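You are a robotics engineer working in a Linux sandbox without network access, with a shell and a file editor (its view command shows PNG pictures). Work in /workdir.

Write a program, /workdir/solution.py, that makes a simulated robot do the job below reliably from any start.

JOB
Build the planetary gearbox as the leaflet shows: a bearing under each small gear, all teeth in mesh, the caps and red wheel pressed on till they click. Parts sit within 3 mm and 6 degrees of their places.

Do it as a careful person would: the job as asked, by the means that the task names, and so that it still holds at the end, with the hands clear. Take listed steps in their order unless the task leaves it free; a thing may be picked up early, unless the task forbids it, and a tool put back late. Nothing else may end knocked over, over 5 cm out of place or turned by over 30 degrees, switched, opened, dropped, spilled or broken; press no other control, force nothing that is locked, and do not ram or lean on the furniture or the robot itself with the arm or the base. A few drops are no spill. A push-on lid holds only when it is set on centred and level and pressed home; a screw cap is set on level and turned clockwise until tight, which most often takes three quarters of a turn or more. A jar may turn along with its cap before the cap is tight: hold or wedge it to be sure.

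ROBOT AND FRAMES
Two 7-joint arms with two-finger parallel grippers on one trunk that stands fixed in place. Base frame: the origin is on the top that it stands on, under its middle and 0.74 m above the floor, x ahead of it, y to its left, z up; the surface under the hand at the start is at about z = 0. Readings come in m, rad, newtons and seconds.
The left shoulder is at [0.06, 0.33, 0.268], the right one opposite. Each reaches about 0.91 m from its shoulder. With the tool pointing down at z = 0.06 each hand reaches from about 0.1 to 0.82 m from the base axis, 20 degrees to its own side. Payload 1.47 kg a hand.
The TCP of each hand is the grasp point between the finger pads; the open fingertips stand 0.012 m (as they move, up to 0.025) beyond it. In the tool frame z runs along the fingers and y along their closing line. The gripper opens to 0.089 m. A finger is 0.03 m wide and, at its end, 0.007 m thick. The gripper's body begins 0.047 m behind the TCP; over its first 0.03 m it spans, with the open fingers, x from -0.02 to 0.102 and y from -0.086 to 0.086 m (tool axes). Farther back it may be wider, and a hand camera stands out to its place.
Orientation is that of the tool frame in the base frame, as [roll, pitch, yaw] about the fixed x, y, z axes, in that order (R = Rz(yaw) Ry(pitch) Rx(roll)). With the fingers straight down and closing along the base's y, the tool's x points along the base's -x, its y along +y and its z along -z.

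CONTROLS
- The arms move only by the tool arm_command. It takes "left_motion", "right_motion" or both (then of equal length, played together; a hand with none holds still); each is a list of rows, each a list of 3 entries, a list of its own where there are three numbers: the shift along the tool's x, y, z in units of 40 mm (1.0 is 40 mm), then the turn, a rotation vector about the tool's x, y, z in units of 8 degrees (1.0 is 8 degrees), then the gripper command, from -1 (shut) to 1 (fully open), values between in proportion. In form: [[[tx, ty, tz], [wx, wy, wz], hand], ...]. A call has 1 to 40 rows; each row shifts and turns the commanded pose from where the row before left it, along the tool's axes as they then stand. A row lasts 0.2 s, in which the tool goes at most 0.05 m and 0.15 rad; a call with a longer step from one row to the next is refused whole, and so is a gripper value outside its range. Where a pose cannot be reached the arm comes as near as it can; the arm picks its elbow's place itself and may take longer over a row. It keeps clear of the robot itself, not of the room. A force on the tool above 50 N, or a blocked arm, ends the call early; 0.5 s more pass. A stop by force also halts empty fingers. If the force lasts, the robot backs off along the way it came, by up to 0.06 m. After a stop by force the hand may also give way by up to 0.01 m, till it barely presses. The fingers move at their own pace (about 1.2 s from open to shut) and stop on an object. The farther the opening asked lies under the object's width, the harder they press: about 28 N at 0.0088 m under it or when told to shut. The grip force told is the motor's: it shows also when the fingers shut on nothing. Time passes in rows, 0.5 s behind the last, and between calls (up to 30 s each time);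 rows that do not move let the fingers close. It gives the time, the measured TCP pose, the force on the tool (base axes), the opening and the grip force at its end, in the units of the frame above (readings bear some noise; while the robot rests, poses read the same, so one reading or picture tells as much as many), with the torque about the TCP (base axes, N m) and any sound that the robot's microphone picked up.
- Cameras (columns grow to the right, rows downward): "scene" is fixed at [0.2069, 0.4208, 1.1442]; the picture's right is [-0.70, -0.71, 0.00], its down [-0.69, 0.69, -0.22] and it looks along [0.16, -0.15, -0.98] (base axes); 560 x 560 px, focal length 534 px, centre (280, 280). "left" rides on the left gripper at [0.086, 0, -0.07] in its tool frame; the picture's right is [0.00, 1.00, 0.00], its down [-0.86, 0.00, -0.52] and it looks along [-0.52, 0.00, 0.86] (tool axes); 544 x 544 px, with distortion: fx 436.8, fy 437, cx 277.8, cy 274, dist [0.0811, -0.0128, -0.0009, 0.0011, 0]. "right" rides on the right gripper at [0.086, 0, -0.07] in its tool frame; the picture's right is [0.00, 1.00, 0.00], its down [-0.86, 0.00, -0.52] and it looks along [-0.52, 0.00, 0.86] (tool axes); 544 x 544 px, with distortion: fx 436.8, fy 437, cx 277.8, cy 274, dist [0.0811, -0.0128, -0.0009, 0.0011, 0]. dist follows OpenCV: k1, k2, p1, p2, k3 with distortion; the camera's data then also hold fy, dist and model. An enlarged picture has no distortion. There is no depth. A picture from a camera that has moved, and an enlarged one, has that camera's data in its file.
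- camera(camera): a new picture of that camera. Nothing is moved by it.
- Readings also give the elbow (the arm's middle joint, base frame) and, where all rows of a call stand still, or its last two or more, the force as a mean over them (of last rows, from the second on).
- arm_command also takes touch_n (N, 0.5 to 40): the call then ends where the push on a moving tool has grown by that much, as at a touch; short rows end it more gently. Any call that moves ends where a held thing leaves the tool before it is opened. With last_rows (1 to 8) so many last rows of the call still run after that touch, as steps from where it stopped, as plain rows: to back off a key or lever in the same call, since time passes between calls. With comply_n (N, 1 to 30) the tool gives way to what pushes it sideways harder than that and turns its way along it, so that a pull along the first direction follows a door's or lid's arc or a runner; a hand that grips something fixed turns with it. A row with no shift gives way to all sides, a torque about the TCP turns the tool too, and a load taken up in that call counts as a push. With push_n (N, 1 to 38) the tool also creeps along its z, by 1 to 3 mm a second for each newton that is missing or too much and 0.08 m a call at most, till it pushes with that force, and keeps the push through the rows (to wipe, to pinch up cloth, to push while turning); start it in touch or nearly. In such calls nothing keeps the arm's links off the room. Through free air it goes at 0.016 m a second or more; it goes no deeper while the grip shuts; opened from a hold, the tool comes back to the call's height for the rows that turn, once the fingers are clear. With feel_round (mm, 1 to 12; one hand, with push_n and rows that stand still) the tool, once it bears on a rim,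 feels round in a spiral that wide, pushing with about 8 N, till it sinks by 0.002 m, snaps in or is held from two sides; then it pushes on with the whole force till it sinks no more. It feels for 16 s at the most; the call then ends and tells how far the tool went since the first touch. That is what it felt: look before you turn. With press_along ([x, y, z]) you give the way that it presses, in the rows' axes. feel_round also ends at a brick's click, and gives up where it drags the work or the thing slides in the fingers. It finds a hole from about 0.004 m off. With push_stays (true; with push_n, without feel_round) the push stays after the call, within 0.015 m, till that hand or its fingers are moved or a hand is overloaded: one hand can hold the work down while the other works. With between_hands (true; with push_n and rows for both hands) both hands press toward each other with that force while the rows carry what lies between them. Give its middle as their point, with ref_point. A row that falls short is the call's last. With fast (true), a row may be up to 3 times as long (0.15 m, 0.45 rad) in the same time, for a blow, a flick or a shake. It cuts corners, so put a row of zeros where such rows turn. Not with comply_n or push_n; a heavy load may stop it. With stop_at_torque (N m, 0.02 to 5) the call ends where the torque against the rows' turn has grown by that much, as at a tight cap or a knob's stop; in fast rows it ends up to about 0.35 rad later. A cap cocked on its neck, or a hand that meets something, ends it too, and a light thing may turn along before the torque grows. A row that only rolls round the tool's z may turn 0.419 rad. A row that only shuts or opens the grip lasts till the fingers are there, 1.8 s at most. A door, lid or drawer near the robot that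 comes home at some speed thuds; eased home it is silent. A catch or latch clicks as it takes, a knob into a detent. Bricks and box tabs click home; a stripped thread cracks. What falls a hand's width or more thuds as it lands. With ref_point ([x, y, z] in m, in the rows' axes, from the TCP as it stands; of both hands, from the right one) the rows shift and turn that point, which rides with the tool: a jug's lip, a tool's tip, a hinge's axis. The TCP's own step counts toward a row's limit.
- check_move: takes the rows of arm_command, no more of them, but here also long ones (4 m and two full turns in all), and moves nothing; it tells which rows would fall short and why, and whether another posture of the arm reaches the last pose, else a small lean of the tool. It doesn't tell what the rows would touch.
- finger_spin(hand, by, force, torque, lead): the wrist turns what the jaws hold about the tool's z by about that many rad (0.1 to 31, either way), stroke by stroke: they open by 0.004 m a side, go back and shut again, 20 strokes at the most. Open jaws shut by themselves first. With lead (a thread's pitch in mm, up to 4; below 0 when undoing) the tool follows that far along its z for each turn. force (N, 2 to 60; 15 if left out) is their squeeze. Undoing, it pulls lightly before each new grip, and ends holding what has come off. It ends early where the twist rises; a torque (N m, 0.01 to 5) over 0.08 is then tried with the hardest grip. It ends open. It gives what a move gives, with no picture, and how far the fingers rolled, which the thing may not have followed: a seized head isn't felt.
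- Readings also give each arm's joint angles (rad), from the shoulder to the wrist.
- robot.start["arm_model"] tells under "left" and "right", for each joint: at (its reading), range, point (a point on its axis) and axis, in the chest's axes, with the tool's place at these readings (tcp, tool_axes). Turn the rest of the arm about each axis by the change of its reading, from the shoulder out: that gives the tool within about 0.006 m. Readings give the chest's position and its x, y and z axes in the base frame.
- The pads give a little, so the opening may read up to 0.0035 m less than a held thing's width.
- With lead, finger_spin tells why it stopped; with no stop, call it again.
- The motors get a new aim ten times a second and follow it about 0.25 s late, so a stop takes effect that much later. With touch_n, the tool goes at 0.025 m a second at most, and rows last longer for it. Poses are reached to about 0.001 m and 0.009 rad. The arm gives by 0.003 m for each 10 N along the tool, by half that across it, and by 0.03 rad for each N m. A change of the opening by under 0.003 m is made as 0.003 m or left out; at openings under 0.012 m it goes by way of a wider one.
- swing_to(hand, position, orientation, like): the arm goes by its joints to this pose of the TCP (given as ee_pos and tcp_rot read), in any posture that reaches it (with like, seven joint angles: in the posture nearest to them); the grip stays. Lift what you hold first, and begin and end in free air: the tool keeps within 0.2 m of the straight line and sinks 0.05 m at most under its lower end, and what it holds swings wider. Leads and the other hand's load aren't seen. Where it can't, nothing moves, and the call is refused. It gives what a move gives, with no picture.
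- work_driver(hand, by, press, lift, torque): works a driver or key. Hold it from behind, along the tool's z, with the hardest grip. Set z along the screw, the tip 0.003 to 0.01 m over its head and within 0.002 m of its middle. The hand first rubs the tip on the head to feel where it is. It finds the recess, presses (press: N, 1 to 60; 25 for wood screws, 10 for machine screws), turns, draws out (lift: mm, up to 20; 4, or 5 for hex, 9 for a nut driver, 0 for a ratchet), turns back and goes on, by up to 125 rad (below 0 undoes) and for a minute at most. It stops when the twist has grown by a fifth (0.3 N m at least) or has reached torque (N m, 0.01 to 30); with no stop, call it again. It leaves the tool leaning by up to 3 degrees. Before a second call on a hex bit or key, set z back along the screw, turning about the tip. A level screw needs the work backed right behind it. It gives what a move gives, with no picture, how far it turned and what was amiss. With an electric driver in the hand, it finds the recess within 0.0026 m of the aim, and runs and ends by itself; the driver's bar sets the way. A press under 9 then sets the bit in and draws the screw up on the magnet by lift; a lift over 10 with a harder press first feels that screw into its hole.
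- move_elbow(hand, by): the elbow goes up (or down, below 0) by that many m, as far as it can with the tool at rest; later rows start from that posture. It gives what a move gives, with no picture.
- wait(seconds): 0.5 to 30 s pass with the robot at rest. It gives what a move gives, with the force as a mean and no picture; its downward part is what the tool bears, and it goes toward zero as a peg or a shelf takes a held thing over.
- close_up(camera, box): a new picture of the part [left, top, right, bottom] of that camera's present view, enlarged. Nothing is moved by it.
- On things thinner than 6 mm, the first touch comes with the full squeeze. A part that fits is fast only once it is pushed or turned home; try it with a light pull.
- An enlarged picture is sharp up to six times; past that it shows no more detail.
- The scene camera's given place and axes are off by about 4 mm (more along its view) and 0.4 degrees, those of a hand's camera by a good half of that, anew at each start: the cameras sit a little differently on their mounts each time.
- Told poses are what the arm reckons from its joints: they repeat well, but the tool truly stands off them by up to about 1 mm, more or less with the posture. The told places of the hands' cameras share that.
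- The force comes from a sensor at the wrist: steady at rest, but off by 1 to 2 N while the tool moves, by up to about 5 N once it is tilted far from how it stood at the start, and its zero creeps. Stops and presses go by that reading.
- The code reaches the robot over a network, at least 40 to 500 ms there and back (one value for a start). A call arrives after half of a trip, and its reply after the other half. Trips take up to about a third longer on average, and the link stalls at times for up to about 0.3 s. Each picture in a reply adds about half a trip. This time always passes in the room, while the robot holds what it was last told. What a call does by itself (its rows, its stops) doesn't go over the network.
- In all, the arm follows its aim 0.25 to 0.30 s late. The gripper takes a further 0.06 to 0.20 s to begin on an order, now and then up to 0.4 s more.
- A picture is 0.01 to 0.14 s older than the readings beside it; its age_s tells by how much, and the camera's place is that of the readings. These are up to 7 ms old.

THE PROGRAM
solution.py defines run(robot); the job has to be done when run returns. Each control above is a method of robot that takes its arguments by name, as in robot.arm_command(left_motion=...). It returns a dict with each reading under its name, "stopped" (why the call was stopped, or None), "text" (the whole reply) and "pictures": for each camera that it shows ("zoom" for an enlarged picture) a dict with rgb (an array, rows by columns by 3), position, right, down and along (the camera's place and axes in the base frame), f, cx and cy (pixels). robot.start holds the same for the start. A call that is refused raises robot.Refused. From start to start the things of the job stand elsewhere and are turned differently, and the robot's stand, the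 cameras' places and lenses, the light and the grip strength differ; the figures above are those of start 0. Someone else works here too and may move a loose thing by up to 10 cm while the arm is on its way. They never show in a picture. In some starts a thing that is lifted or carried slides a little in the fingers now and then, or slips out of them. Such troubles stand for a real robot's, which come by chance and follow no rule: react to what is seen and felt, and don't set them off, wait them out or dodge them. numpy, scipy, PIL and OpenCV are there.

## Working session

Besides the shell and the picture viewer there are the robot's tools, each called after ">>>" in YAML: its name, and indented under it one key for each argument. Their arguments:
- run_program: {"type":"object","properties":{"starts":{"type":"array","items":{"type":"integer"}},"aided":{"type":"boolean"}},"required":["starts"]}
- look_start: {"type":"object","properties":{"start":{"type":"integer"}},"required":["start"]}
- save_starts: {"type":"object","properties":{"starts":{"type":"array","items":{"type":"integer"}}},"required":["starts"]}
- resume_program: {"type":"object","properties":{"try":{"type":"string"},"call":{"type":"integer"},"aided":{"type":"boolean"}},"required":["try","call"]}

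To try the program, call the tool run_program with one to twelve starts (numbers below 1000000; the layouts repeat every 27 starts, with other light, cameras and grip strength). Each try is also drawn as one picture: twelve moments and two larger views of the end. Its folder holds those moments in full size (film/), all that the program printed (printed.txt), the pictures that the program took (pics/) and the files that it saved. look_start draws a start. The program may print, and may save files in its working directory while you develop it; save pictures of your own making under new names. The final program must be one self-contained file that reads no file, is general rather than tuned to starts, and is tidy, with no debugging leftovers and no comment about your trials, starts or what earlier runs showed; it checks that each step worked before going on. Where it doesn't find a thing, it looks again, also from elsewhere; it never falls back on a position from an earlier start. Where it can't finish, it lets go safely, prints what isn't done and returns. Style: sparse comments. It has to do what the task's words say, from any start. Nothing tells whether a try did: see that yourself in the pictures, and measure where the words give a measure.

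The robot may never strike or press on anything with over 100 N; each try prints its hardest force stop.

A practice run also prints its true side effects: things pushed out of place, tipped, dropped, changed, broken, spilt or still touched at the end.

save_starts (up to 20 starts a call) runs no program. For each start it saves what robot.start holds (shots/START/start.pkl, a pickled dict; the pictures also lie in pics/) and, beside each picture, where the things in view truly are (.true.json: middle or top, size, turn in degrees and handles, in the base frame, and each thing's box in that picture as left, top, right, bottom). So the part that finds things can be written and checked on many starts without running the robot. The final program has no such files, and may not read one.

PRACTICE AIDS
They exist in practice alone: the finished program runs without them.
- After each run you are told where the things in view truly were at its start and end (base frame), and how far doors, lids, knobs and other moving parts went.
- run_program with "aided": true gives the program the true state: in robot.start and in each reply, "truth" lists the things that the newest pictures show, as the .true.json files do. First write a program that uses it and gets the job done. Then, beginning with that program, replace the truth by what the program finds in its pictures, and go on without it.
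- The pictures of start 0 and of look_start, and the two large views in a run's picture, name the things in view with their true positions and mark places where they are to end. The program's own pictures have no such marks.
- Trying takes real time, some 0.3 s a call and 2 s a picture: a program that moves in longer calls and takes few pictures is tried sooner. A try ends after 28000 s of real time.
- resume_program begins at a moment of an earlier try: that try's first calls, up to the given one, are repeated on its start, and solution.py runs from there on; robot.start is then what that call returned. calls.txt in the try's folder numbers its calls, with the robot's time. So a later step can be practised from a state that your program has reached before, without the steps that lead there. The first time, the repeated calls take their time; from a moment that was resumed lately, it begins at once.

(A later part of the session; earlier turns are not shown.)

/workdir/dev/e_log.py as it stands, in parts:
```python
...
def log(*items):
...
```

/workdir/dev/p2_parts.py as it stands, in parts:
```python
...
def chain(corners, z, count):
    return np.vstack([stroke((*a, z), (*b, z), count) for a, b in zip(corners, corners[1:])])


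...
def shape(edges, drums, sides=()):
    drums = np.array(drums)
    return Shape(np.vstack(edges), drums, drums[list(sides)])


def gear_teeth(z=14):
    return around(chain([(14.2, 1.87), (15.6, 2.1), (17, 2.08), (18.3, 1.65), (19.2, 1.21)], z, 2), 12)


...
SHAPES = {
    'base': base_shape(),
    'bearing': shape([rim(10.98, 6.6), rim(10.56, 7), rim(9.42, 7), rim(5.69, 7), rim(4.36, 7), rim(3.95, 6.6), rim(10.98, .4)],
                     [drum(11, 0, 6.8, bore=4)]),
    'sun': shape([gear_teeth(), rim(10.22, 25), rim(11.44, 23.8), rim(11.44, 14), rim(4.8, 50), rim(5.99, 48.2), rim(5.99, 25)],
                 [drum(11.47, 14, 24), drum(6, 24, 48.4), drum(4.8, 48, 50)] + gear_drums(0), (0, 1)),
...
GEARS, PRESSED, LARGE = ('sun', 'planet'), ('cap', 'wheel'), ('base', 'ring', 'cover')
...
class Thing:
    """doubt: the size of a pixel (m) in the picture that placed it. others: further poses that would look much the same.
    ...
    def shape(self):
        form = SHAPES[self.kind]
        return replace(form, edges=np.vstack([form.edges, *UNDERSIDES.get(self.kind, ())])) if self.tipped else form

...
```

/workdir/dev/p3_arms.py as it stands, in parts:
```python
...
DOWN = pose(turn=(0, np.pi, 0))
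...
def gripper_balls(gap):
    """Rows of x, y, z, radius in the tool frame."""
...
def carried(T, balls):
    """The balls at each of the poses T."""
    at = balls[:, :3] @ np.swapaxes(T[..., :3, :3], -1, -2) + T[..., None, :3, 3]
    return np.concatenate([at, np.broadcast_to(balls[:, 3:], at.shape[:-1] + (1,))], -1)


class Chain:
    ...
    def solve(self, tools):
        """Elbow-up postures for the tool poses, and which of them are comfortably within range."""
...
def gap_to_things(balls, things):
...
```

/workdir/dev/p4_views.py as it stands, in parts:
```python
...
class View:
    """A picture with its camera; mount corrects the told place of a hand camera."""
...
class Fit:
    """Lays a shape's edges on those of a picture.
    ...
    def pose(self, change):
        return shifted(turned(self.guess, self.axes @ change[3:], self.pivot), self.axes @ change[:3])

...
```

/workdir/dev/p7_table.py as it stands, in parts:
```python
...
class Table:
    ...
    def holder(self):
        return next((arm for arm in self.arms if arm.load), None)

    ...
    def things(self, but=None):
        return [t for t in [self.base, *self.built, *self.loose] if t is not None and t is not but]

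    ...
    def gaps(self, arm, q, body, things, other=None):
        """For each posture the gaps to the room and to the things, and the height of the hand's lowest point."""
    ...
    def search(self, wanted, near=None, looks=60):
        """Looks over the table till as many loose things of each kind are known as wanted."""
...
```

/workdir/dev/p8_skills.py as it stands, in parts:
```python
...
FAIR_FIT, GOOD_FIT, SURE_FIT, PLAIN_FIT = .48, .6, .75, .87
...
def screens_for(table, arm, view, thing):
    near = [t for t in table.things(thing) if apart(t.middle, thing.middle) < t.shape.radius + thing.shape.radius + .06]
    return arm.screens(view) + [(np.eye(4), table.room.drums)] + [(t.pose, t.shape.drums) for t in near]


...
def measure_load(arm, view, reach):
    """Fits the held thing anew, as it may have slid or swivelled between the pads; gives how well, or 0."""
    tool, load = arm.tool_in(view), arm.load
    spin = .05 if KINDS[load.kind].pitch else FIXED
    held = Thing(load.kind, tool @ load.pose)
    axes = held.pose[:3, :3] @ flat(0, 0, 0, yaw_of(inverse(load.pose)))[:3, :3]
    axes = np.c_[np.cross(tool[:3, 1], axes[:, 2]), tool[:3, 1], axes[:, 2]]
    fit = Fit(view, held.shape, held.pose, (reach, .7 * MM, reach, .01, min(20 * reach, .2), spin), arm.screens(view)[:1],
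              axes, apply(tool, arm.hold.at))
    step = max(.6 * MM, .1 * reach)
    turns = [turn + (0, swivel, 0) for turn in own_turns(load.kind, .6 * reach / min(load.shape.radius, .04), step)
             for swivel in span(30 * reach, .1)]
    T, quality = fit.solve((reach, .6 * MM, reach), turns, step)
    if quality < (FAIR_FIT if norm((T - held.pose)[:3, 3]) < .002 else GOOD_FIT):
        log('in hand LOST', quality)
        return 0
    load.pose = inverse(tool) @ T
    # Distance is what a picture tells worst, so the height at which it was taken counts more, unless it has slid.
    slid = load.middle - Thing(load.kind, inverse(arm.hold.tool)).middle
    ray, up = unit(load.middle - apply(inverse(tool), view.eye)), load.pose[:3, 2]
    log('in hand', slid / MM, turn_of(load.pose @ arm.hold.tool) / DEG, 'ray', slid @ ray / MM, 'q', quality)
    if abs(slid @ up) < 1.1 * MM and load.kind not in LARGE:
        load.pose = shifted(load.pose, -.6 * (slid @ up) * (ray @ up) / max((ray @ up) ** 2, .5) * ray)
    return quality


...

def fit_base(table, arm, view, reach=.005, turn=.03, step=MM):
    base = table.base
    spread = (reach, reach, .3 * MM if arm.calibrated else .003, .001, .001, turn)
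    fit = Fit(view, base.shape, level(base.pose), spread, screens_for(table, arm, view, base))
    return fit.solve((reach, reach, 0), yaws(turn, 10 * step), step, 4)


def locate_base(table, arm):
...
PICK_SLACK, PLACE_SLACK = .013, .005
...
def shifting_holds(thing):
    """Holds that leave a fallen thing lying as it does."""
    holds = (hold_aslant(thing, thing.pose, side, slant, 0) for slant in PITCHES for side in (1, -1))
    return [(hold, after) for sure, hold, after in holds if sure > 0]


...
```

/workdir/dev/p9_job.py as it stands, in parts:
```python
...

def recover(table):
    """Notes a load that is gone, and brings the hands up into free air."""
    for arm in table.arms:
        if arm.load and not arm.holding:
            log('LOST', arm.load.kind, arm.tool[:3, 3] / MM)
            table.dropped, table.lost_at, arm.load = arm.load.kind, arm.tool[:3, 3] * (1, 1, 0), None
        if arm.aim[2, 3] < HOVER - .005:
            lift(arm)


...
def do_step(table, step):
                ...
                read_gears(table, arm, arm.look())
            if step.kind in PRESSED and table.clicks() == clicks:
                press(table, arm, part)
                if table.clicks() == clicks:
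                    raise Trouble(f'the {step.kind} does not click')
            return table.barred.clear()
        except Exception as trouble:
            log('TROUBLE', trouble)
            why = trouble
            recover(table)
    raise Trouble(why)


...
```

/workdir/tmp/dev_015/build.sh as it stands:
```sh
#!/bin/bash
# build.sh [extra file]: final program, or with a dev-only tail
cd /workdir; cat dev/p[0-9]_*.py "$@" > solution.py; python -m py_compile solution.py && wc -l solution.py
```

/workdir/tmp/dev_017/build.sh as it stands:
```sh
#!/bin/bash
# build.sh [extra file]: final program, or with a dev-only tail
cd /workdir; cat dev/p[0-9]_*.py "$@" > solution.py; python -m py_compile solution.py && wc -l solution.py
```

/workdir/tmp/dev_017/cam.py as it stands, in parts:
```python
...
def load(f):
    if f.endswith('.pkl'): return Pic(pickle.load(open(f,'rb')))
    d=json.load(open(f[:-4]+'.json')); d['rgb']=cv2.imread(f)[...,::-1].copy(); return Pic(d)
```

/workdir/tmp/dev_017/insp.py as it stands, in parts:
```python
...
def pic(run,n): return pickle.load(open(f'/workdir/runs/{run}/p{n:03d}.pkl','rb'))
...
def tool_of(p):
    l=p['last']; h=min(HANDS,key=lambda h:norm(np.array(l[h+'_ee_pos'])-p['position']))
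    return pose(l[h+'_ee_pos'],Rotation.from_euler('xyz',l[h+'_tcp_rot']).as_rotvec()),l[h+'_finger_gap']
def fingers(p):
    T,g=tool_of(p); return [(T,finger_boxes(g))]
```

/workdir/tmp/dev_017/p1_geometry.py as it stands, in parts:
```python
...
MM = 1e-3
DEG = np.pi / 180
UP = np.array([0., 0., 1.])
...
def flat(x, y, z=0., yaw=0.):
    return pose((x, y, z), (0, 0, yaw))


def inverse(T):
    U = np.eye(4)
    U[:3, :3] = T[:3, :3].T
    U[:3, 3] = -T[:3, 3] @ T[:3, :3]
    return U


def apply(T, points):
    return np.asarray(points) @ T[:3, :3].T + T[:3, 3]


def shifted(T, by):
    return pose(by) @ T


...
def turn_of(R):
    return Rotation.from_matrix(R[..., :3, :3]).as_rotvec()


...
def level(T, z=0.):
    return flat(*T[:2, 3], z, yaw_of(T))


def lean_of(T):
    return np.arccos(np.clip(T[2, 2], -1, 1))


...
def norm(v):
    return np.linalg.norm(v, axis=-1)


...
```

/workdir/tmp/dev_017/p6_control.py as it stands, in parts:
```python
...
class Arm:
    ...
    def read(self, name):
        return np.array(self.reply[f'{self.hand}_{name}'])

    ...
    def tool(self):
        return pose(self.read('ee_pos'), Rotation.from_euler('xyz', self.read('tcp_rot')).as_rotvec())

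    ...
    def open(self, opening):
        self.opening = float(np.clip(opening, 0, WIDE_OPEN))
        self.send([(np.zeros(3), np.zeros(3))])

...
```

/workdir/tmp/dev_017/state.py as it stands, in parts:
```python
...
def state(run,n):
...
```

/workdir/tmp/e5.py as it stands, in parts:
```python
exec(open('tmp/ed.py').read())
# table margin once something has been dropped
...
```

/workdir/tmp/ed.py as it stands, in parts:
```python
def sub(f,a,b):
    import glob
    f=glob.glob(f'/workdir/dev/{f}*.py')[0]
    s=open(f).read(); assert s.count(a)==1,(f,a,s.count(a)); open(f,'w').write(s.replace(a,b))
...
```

View /workdir/tmp/a.png

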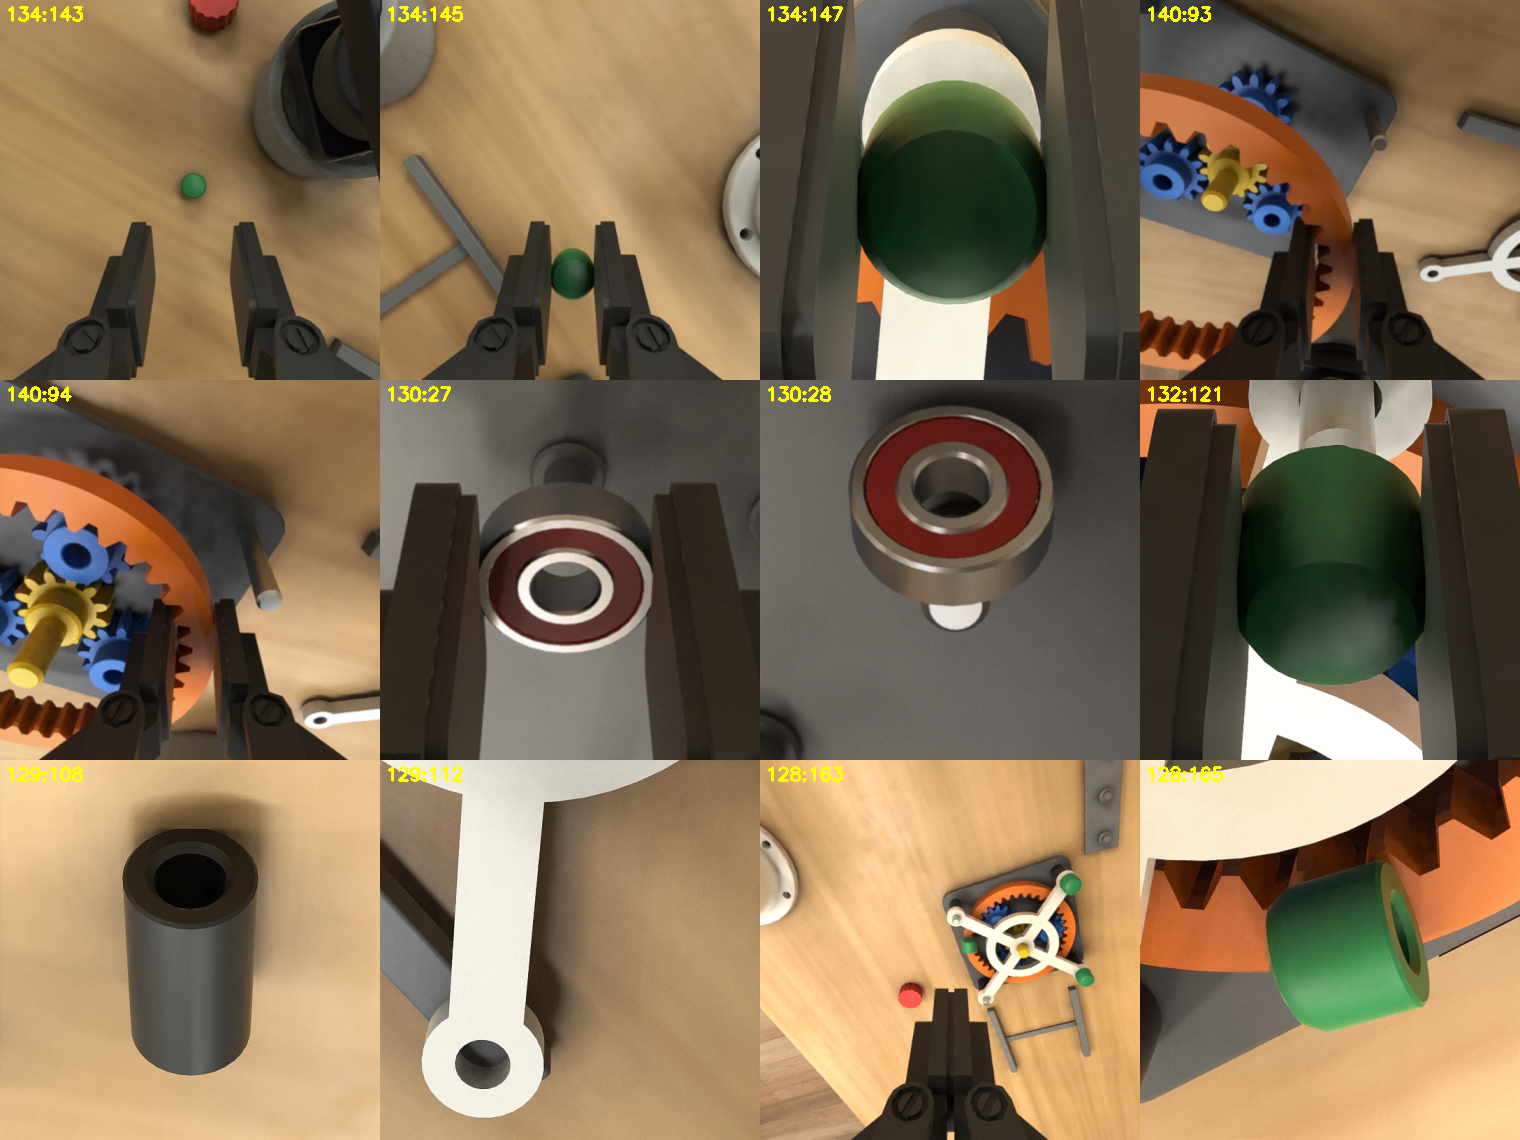

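```bash
cd /workdir; export OMP_NUM_THREADS=1 OPENBLAS_NUM_THREADS=1; cat > tmp/e6.py <<'EOF'
exec(open('tmp/ed.py').read())
sub('p9', """            why = trouble
            recover(table)
""", """            recover(table)
            why, ready = trouble, ready and bool(table.holder())
""")
sub('p8', """    if quality < (FAIR_FIT if norm((T - held.pose)[:3, 3]) < .002 else GOOD_FIT):""",
"""    if quality < (FAIR_FIT if norm((T - tool @ inverse(arm.hold.tool))[:3, 3]) < .002 else GOOD_FIT):""")
sub('p8', '''def fit_base(table, arm, view, reach=.005, turn=.03, step=MM):
    base = table.base
''', '''def fit_base(table, arm, view, reach=.005, turn=.03, step=MM):
    """The hubs of the gears on it count as part of the base, since a load may hide most of the rest."""
    base = table.base
    hubs = [SHAPES[t.kind].edges[len(gear_teeth())::3] + np.r_[apply(inverse(base.pose), t.pose[:3, 3]), 0, 0, 0]
            for t in table.built if t.kind in GEARS]
    form = replace(base.shape, edges=np.vstack([base.shape.edges, *hubs]))
''')
sub('p8', "    fit = Fit(view, base.shape, level(base.pose), spread, screens_for(table, arm, view, base))", "    fit = Fit(view, form, level(base.pose), spread, screens_for(table, arm, view, base))")
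EOF
python tmp/e6.py; dev/build.sh dev/e_log.py; cat > tmp/t45.py <<'EOF'
exec(open('dev/state.py').read())
for run,n,k,i in (('018_start126',216,65,0),('019_start140',338,93,1),('019_start132',411,120,0),('019_start134',741,186,1)):
    T=state(run,n); a=T.arms[i]; p=pic(run,k); v=View(p,a.mount); a.calibrated=True
    s=pickle.load(open(f'runs/{run}/t{n}.pkl','rb')); tool,g=tool_of(p); l=s['arms'][i][3]
    scr=fingers(p)+([(tool@l[1],SHAPES[l[0]].drums)] if l else [])
    a.screens=lambda view:scr
    for hubs in (0,1):
        G=GEARS; GEARS=G if hubs else (); P,q=fit_base(T,a,v); GEARS=G
        print(run,hubs,(inverse(T.base.pose)@P)[:3,3]/MM,turn_of(inverse(T.base.pose)@P)/MM,round(q,2))
T=state('019_start128',588)
th=Thing('cap',flat(0,0,0,0))
import re
l=[x for x in open('runs/019_start128/log.txt') if x.startswith('[588') and 'measured' in x][0]; print(l)
m=re.search(r'\[([-\d.,]+)\] axis (\S+) lean (\S+)',l); P=flat(0,0,0,float(m[2])*DEG)@pose(turn=(0,float(m[3])*DEG,0)); th.pose=shifted(P,np.array(eval(m[1]))*MM-apply(P,8*MM*UP))
print(th.bottom)
for hold,after in shifting_holds(th):
    tools=hold.tools(th.pose)
    for arm in T.arms:
        q,f=arm.chain.solve(tools)
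        if f.any():
            body=gripper_balls(hold.width+PICK_SLACK); r,t,_=T.gaps(arm,q,body,T.things(th))
            print(arm.hand,round(lean_of(tools[0]@DOWN)/DEG),r/MM,t/MM,[(x.kind,round(gap_to_things(carried(tools,body),[x])[0]/MM,1)) for x in T.things(th) if gap_to_things(carried(tools,body),[x])[0]<.001], hold.at/MM)
EOF
python tmp/t45.py
```

```text
2185 solution.py
018_start126 0 [0.19 0.2  0.18] [-0.19  0.    2.23] 0.7
018_start126 1 [0.92 0.94 0.26] [-0.52  0.29 15.59] 0.65
019_start140 0 [-0.    0.01 -0.  ] [ 0.05 -0.   -0.06] 0.82
019_start140 1 [ 0.07 -0.    0.09] [0.11 0.27 1.37] 0.81
019_start132 0 [1.11 2.78 0.6 ] [ -0.08  -0.88 -14.23] 0.72
019_start132 1 [2.02 1.51 0.29] [ 0.03 -0.44  4.07] 0.7
019_start134 0 [-0.    0.    0.01] [ 0.05  0.01 -0.27] 0.88
019_start134 1 [0.02 0.11 0.05] [-0.66  0.17 -0.65] 0.83
[588 1165s p165] measured cap [313.28,-288.66,15.92] axis -150.42 lean 66.66 n 36 q 0.67

0.004730978848614597
left 0 [94.84] [-10.8] [('base', np.float64(-5.9)), ('ring', np.float64(-10.8)), ('spacer', np.float64(-1.2)), ('cover', np.float64(-8.2))] [ 7.   0.  18.3]
right 0 [94.84] [-10.8] [('base', np.float64(-5.9)), ('ring', np.float64(-10.8)), ('spacer', np.float64(-1.2)), ('cover', np.float64(-8.2))] [ 7.   0.  18.3]
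left 0 [99.86] [-4.47] [('base', np.float64(-4.5)), ('spacer', np.float64(-1.2)), ('cover', np.float64(-3.0))] [ 7.   0.  18.3]
right 0 [84.22] [-4.47] [('base', np.float64(-4.5)), ('spacer', np.float64(-1.2)), ('cover', np.float64(-3.0))] [ 7.   0.  18.3]
left 15 [45.29] [-7.94] [('base', np.float64(-5.1)), ('ring', np.float64(-7.9)), ('spacer', np.float64(-1.2)), ('cover', np.float64(-5.0))] [ 7.   0.  18.3]
left 15 [44.34] [-7.39] [('base', np.float64(-4.6)), ('ring', np.float64(-7.4)), ('spacer', np.float64(-1.2)), ('cover', np.float64(-4.6))] [-6.   0.  18.3]
left 15 [101.04] [-6.12] [('base', np.float64(-6.1)), ('ring', np.float64(-2.2)), ('spacer', np.float64(-1.2)), ('cover', np.float64(-5.3))] [-6.   0.  18.3]
left 15 [133.5] [-6.35] [('base', np.float64(-6.3)), ('ring', np.float64(-1.3)), ('spacer', np.float64(-1.2)), ('cover', np.float64(-4.9))] [ 7.   0.  18.3]
right 15 [133.5] [-6.35] [('base', np.float64(-6.3)), ('ring', np.float64(-1.3)), ('spacer', np.float64(-1.2)), ('cover', np.float64(-4.9))] [ 7.   0.  18.3]
left 30 [-16.09] [-7.56] [('base', np.float64(-2.1)), ('ring', np.float64(-7.6)), ('spacer', np.float64(-1.2)), ('cover', np.float64(-3.0))] [ 8.   0.  19.3]
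left 30 [-16.08] [-7.56] [('base', np.float64(-2.1)), ('ring', np.float64(-7.6)), ('spacer', np.float64(-1.2)), ('cover', np.float64(-3.0))] [-8.   0.  19.3]
left 30 [119.76] [-8.3] [('base', np.float64(-2.1)), ('ring', np.float64(-4.3)), ('spacer', np.float64(-1.2)), ('cover', np.float64(-8.3))] [-8.   0.  19.3]
left 30 [119.76] [-8.3] [('base', np.float64(-2.1)), ('ring', np.float64(-4.3)), ('spacer', np.float64(-1.2)), ('cover', np.float64(-8.3))] [ 8.   0.  19.3]
right 30 [119.77] [-8.3] [('base', np.float64(-2.1)), ('ring', np.float64(-4.3)), ('spacer', np.float64(-1.2)), ('cover', np.float64(-8.3))] [ 8.   0.  19.3]
left 38 [-40.74] [-6.51] [('base', np.float64(-1.8)), ('ring', np.float64(-6.5)), ('spacer', np.float64(-1.2)), ('cover', np.float64(-2.9))] [ 9.   0.  19.3]
right 38 [-5.21] [-6.51] [('base', np.float64(-1.8)), ('ring', np.float64(-6.5)), ('spacer', np.float64(-1.2)), ('cover', np.float64(-2.9))] [ 9.   0.  19.3]
left 38 [-40.73] [-6.51] [('base', np.float64(-1.8)), ('ring', np.float64(-6.5)), ('spacer', np.float64(-1.2)), ('cover', np.float64(-2.9))] [-9.   0.  19.3]
right 38 [-5.15] [-6.51] [('base', np.float64(-1.8)), ('ring', np.float64(-6.5)), ('spacer', np.float64(-1.2)), ('cover', np.float64(-2.9))] [-9.   0.  19.3]
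left 38 [108.11] [-10.72] [('base', np.float64(-1.8)), ('ring', np.float64(-5.5)), ('spacer', np.float64(-1.2)), ('cover', np.float64(-10.7))] [-9.   0.  19.3]
left 38 [108.11] [-11.83] [('base', np.float64(-1.8)), ('planet', np.float64(-11.8)), ('ring', np.float64(-5.5)), ('spacer', np.float64(-1.2)), ('cover', np.float64(-10.7))] [ 9.   0.  19.3]
right 38 [108.12] [-11.83] [('base', np.float64(-1.8)), ('planet', np.float64(-11.8)), ('ring', np.float64(-5.5)), ('spacer', np.float64(-1.2)), ('cover', np.float64(-10.7))] [ 9.   0.  19.3]
left 45 [95.26] [-10.56] [('base', np.float64(-1.9)), ('sun', np.float64(-3.9)), ('ring', np.float64(-7.3)), ('spacer', np.float64(-1.2)), ('cover', np.float64(-10.6))] [-9.   0.  19.3]
left 45 [95.25] [-21.12] [('base', np.float64(-4.1)), ('bearing', np.float64(-8.2)), ('sun', np.float64(-3.9)), ('planet', np.float64(-18.8)), ('ring', np.float64(-21.1)), ('spacer', np.float64(-1.2)), ('cover', np.float64(-10.6))] [ 9.   0.  19.3]
right 45 [95.26] [-21.12] [('base', np.float64(-4.1)), ('bearing', np.float64(-8.2)), ('sun', np.float64(-3.9)), ('planet', np.float64(-18.8)), ('ring', np.float64(-21.1)), ('spacer', np.float64(-1.2)), ('cover', np.float64(-10.6))] [ 9.   0.  19.3]
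```

```bash
cd /workdir && ls && cat dev/build.sh && cat dev/e_drop.py && cat dev/e_right.py && cat dev/e_log.py && wc -l dev/p*.py
```

```text
__pycache__
dev
pics
runs
shots
solution.py
start0
tmp
#!/bin/bash
# build.sh [extra file]: final program, or with a dev-only tail
cd /workdir; cat dev/p[0-9]_*.py "$@" > solution.py; python -m py_compile solution.py && wc -l solution.py


_carry, _rng, _drops = carry, None, []
_ODDS = {'bearing': .2, 'sun': .6, 'planet': .3, 'ring': .4, 'spacer': .35, 'cover': .4, 'cap': .35, 'wheel': .6}


def _drop(arm, where):
    _drops.append(arm.load.kind)
    log('INJECT', where, arm.load.kind, arm.aim[:3, 3] / MM)
    arm.opening = min(arm.hold.width + .02, WIDE_OPEN)
    start = arm.aim
    arm.slide(shifted(arm.aim, _rng.uniform(.02, .05) * heading(_rng.uniform(0, 7))), .012)
    arm.open(0)
    arm.check_load()


def carry(table, arm, T, slack):
    global _rng
    _rng = _rng or np.random.default_rng(int(abs(table.base.pose[0, 3]) * 1e7))
    kind = arm.load.kind
    now = _drops.count(kind) < 1 + (kind in ('spacer', 'cap')) and _rng.random() < _ODDS[kind] and arm.aim[2, 3] > .11
    late = _rng.random() < _LATE
    if now and not late:
        _drop(arm, 'early')
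    _carry(table, arm, T, slack)
    if now and late:
        _drop(arm, 'late')


_LATE = .15


_PRINT = 0
_plan = plan


_tip = []
_seat_of = seat_of


def seat_of(table, step):
    return table.base.pose @ flat(*step.at)


def plan(table, things, seat):
    if _tip:
        for thing, arm, hold in itertools.product(things, table.arms, holds(things[0].kind, -30 * DEG)):
            if found := best_tool(table, arm, hold, thing.pose, thing, PICK_SLACK, least=1.6):
                return thing, arm, hold, found[1], None
    return _plan(table, [t for t in things if t.tipped] or things, seat)


def _get(table, step):
    for attempt in range(12):
        log('----', step.kind, attempt)
        try:
            if table.holder():
                put_aside(table, table.holder())
            if fetch(table, step):
                return attempt
        except Exception as trouble:
            log('TROUBLE', trouble)
            recover(table)


def _run(robot):
    table = Table(robot)
    prepare(table)
    rng = np.random.default_rng(int(abs(table.base.pose[0, 3]) * 1e7))
    out = []
    for kind in [str(k) for k in rng.permutation(['sun', 'planet', 'cap', 'spacer', 'wheel', 'bearing', 'planet', 'cap'])]:
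        step = next(s for s in STEPS if s.kind == kind)
        _tip.append(1)
        first = _get(table, step)
        _tip.clear()
        if first is None:
            out.append(f'{kind}: nofirst')
            continue
        arm = table.holder()
        held = Thing(kind, arm.aim @ arm.load.pose)
        p = lean_of(arm.aim @ DOWN) * np.sign(arm.aim[2, 0])
        attitude = arm.aim @ pose(turn=(0, 56 * DEG - p, 0)) @ arm.load.pose
        arm.hold = replace(arm.hold, aslant=True, step=2 * np.pi)
        places = list(itertools.islice(resting_places(table, arm, held, arm.hold, attitude), 12))
        if places:
            with contextlib.suppress(Trouble):
                carry(table, arm, places[rng.integers(len(places))], PICK_SLACK)
                arm.rise(-rng.uniform(0, .05))
        here = raised(arm.aim, .03)
        log('INJECT', kind, arm.aim[:3, 3] / MM, lean_of(arm.aim @ arm.load.pose) / DEG)
        arm.open(arm.hold.width + .02)
        arm.slide(here, .02)
        arm.open(0)
        recover(table)
        n = _get(table, step)
        log('RESULT', kind, n)
        out.append(f'{kind}:{n}')
        table.barred.clear()
        if table.holder():
            with contextlib.suppress(Trouble):
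                put_aside(table, table.holder())
    print(' '.join(out))
    withdraw(table)


import pickle, time
_PRINT = 1
_log, _pics, _t0, _state = open('log.txt', 'w'), [], time.time(), {'clock': 0, 'calls': 0, 'truth': []}


def log(*items):
    text = ' '.join(np.array2string(np.asarray(i), precision=2, suppress_small=True, separator=',', floatmode='fixed').replace(' ', '')
                    if isinstance(i, (float, np.ndarray, np.floating)) else str(i) for i in items)
    _log.write(f"[{_state['calls']} {_state['clock']:.0f}s p{len(_pics)}] {text}\n")
    _log.flush()
    if 'TROUBLE' in text:
        if not isinstance(items[-1], Trouble):
            import traceback
            _log.write('BUG ' + traceback.format_exc())
            _state['bugs'] = _state.get('bugs', 0) + 1
            if _state['bugs'] < 2:
                print('BUG', text[:80])
        _state['n'] = _state.get('n', 0) + 1
        if _state['n'] < _PRINT:
            print(_state['calls'], text[8:70])
        t = _state.get('table')
        if t is not None and _state['n'] < 30:
            pickle.dump(dict(leaflet=t.room.leaflet, bare=t.bare, barred=t.barred, dropped=t.dropped, wood=t.wood,
                             things=[[(x.kind, x.pose) for x in xs if x] for xs in ([t.base], t.built, t.loose)],
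                             arms=[(a.joints, a.gap, a.mount, a.load and (a.load.kind, a.load.pose)) for a in t.arms]),
                        open(f"t{_state['calls']}.pkl", 'wb'))


_prepare = prepare


def prepare(table):
    _state['table'] = table
    _prepare(table)


class _Spy:
    def __init__(self, robot):
        self._robot = robot
        self.start, self.Refused = robot.start, robot.Refused

    def __getattr__(self, name):
        def call(**k):
            _state['all'] = _state.get('all', 0) + 1
            if _state['all'] > 2200 or time.time() - _t0 > 4500:
                log('BUDGET')
                raise SystemExit('budget')
            r = getattr(self._robot, name)(**k)
            _state['calls'] += 1
            _state['clock'] = r.get('clock', _state['clock'])
            for picture in (r.get('pictures') or {}).values():
                _pics.append(_state['calls'])
                pickle.dump(dict(picture, truth=r.get('truth'), last=_state.get('last')), open(f'p{len(_pics):03d}.pkl', 'wb'))
            if name in ('arm_command', 'swing_to'):
                _state['last'] = {key: v for key, v in r.items() if key not in ('pictures', 'truth')}
                if r['stopped'] and 'as much as was asked' not in r['stopped']:
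                    log('STOP', name, r['stopped'])
            return r
        return call


_run = run


def run(robot):
    pickle.dump(robot.start, open('start.pkl', 'wb'))
    try:
        _run(_Spy(robot))
    finally:
        log('end', round(time.time() - _t0))
   103 dev/p1_geometry.py
   204 dev/p2_parts.py
   192 dev/p3_arms.py
   191 dev/p4_views.py
   186 dev/p5_finding.py
   137 dev/p6_control.py
   322 dev/p7_table.py
   533 dev/p8_skills.py
   245 dev/p9_job.py
  2113 total
```

```bash
cd /workdir && cat dev/p9_job.py
```

```text
# ---------------------------------------------------------------- the job

@dataclass
class Step:
    """at: the seat on the base. entry: the height above it of the first touch. caught: below this it cannot fall off."""
    kind: str
    at: np.ndarray
    entry: float
    caught: float


STEPS = ([Step('bearing', p + .014 * UP, .013, .008) for p in PINS]
         + [Step('sun', .014 * UP, .008, .005)]
         + [Step('planet', p + .014 * UP, .014, .0062) for p in PINS[1:]]
         + [Step('ring', .012 * UP, .016, .008)]
         + [Step('spacer', p + .012 * UP, .048, .036) for p in POSTS]
         + [Step('cover', .041 * UP, .023, .012)]
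         + [Step('cap', p + .05 * UP, .010, .005) for p in POSTS]
         + [Step('wheel', .052 * UP, .012, .006)])
ATTEMPTS, PATIENCE = 30, 900


def seat_of(table, step):
    """Where the part belongs, turned so that its teeth meet the gaps of the gears already there."""
    turns = lambda kind: np.array([yaw_of(t.pose) - yaw_of(table.base.pose) for t in table.built if t.kind == kind])
    turn = 0.
    if step.kind == 'planet':
        turn = GEAR_PITCH / 2 - turns('sun')[0]
    elif step.kind == 'ring':
        turn = np.angle(np.exp(12j * turns('planet')).mean()) / 36 + RING_PITCH / 2
    return table.base.pose @ flat(*step.at, turn)


def line_up(table, arm, step):
    """Brings the load just over its seat; gives the tool's pose for the seat."""
    carry(table, arm, seat_of(table, step), PLACE_SLACK)
    view = locate_base(table, arm)
    if step.kind in ('planet', 'ring'):
        read_gears(table, arm, view)
    seat = seat_of(table, step)
    seen = find_load(arm, view)
    tool = tool_for(arm, seat)
    fingers = carried(tool[None], gripper_balls(arm.gap))
    if not seen or lean_of(arm.aim @ arm.load.pose) > 15 * DEG or gap_to_things(fingers, table.things())[0] < -MM:
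        raise Trouble(f'the {step.kind} does not sit well in the fingers')
    low = raised(tool, step.entry + .007)
    over = raised(low, max((arm.aim - low)[2, 3] - .01, 0))
    arm.follow(line(arm.aim, over, .01) + line(over, low, .008))
    arm.check_load()
    view = zoom_on_load(arm, .004)
    if not find_load(arm, view, .002):
        raise Trouble(f'the {step.kind} does not sit well in the fingers')
    # The arm strays a little from its aim, and about half of that lasts.
    stray = (arm.tool_in(view) - arm.aim)[:3, 3]
    return shifted(tool_for(arm, seat), -.5 * stray)


def insert(table, arm, step, misses):
    """Sets the load on its seat; after a miss, the aim is varied a little."""
    tool = shifted(line_up(table, arm, step), .7 * MM * (misses > 1) * heading(2.4 * misses))
    height = lower(arm, tool, step.entry + .003, 5)
    log('lowered', height / MM, tool[:3, :3].T @ (arm.tool - tool)[:3, 3] / MM, tool[:3, :3].T @ arm.read('wrist_force'))
    for _ in range(3):
        before = height
        if .002 < height < step.entry - .001:
            height = lower(arm, tool, height, 9)
            log('  again', height / MM, tool[:3, :3].T @ (arm.tool - tool)[:3, 3] / MM, tool[:3, :3].T @ arm.read('wrist_force'))
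        if before - height < .001:
            break
    arm.check_load()
    if not -.003 < height < step.caught:
        raise Trouble(f'the {step.kind} does not go in')
    seat = seat_of(table, step)
    part = Thing(step.kind, seat @ flat(0, 0, 0, yaw_of(inverse(seat) @ arm.aim @ arm.load.pose)))
    let_go(arm, PLACE_SLACK)
    return part


def inspect(table, arm, part, step):
    """Checks that the part is down on its seat. If not, it counts as loose again."""
    view = arm.zoom(part.middle, part.size + .008)
    spin = .1 if KINDS[part.kind].pitch else FIXED
    fit = Fit(view, part.shape, part.pose, (.001, .001, .006, .04, .04, spin), screens_for(table, arm, view, part))
    T, quality = fit.solve((.0018, .0018, .006), own_turns(part.kind), keep=5)
    change = inverse(part.pose) @ T
    log('seated', change[:3, 3] / MM, turn_of(change) / DEG, 'q', quality)
    too_high = change[2, 3] > .002 + step.caught * (part.kind in PRESSED)
    if quality < GOOD_FIT or norm(change[:2, 3]) > .004 or lean_of(change) > 4 * DEG or too_high:
        table.dropped = part.kind
        if quality > GOOD_FIT:
            table.loose.append(Thing(part.kind, T, measured=True))
        else:
            table.lost_at = part.middle
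        raise Trouble(f'the {part.kind} is not in its place')
    part.pose = part.pose @ flat(0, 0, 0, yaw_of(change))


def press(table, arm, part):
    """Presses a part with the shut fingertips till it clicks."""
    choices = itertools.product(SCORES, PITCHES, ((arm, arm.aim), (arm, None), (table.other(arm), None)))
    for least, pitch, (arm, near) in choices:
        if found := best_tool(table, arm, pinch(part.shape.height * UP, 0, pitch, 0.), part.pose, part, 0., near, least):
            break
    else:
        raise Trouble(f'there is no room to press the {part.kind}')
    tool, clicks = found[1], table.clicks()
    if near is None or apart(arm.aim[:3, 3], tool[:3, 3]) > .04:
        table.travel(arm, raised(tool, .04))
    arm.slide(raised(tool, .025), .01)
    arm.open(0)
    arm.slide(raised(tool, .01), .005)
    for options in ({'touch_n': 20}, {'touch_n': 38}, {}):
        arm.slide(raised(tool, -.02), .001, **options)
        log('pressed', (arm.tool - tool)[:3, 3] / MM, arm.reply.get('heard'))
        if table.clicks() > clicks:
            break
    arm.rise(.04)


def recover(table):
    """Notes a load that is gone, and brings the hands up into free air."""
    for arm in table.arms:
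        if arm.load and not arm.holding:
            log('LOST', arm.load.kind, arm.tool[:3, 3] / MM)
            table.dropped, table.lost_at, arm.load = arm.load.kind, arm.tool[:3, 3] * (1, 1, 0), None
        if arm.aim[2, 3] < HOVER - .005:
            lift(arm)


def fetch(table, step):
    """Takes the step's part, or brings it a stage nearer to that. One that lies on the base comes first."""
    unbuilt = KINDS[step.kind].count - sum(t.kind == step.kind for t in table.built)
    if table.lost_at is not None:
        table.search({step.kind: unbuilt}, table.lost_at, 6)
        table.lost_at = None
    table.search({step.kind: 1})
    examined = []
    for _ in range(6):
        if thing := next((t for t in table.loose if t.kind == step.kind and t.unsure and t not in examined), None):
            examined.append(thing)
            examine(table, thing)
    things = [t for t in table.loose if t.kind == step.kind]
    if not things:
        table.dropped = step.kind
        raise Trouble(f'no {step.kind} is to be seen')
    try:
        thing, arm, hold, tool, spot = plan(table, [t for t in things if table.on_base(t.middle)] or things, seat_of(table, step))
    except Trouble:
        table.barred.clear()
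        table.loose = [t for t in table.loose if t not in things]
        raise
    log('plan', arm.hand, thing.middle / MM, spot is not None, 'pitch', lean_of(tool @ DOWN) / DEG, 'lean', lean_of(thing.pose) / DEG)
    pick(table, arm, thing, hold, tool)
    if spot is not None:
        set_down(table, arm, spot @ hold.tool @ arm.load.pose if hold.aslant else spot)
    return spot is None


def do_step(table, step):
    """Gets one part into its place. A hold that has failed three times is given up for a new one."""
    part, misses, why, ready = None, 0, 'it took too many attempts', False
    deadline = table.clock() + PATIENCE
    for attempt in itertools.takewhile(lambda _: table.clock() < deadline, range(ATTEMPTS)):
        log('----', step.kind, attempt)
        try:
            if table.holder() and (not ready or misses and misses % 3 == 0):
                ready = False
                put_aside(table, table.holder())
                misses += misses > 0
            if not part:
                ready = bool(table.holder()) or fetch(table, step)
                if not ready:
                    continue
                arm, clicks, misses = table.holder(), table.clicks(), misses + 1
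                placed = insert(table, arm, step, misses - 1)
                inspect(table, arm, placed, step)
                table.built.append(part := placed)
            if step.kind in GEARS:
                read_gears(table, arm, arm.look())
            if step.kind in PRESSED and table.clicks() == clicks:
                press(table, arm, part)
                if table.clicks() == clicks:
                    raise Trouble(f'the {step.kind} does not click')
            return table.barred.clear()
        except Exception as trouble:
            log('TROUBLE', trouble)
            recover(table)
            why, ready = trouble, ready and bool(table.holder())
    raise Trouble(why)


def prepare(table):
    """Finds the parts and the base's turn, and corrects the hand cameras on the largest things in their reach."""
    table.search({kind: spec.count for kind, spec in KINDS.items()})
    for attempt in range(8):
        if table.base and not table.base.measured:
            arms = sorted(table.arms, key=lambda a: abs(apart(a.chain.shoulder, table.base.middle) - .42))
            with contextlib.suppress(Trouble):
                orient_base(table, arms[attempt % 2])
        if table.base and table.base.measured:
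            break
        if not table.base or attempt % 2:
            near, table.base = table.base and table.base.middle, None
            table.search({'base': 1}, near)
    else:
        raise Trouble('the base is not to be seen')
    for arm, thing in itertools.product(arms, [table.base] + [t for t in table.loose if t.kind == 'ring']):
        if not arm.calibrated:
            with contextlib.suppress(Trouble):
                calibrate(table, arm, thing)
    table.barred.clear()


def withdraw(table):
    """Sets down what is still held, if need be right where it is, and takes the hands away from the work."""
    table.barred.clear()
    for _ in range(3):
            recover(table)
            if table.holder():
                put_aside(table, table.holder())
    if arm := table.holder():
        arm.slide(raised(arm.aim, -arm.aim[2, 3]), .003, touch_n=4)
        let_go(arm, PICK_SLACK)
    for arm in table.arms if table.base else ():
        table.park(arm, np.array([[*table.base.middle, .15]]))


def run(robot):
    table, done = None, 0
    try:
        table = Table(robot)
        prepare(table)
        for step in STEPS:
            do_step(table, step)
            done += 1
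        print('The gearbox is built.')
    except Exception as trouble:
        log('TROUBLE final', trouble)
        print(f'Stopped, as {trouble}. Not done:', ', '.join(step.kind for step in STEPS[done:]))
    if table:
        with contextlib.suppress(robot.Refused):
            withdraw(table)
```

```bash
cd /workdir && dev/build.sh dev/e_log.py dev/e_right.py
```

```text
2258 solution.py
```

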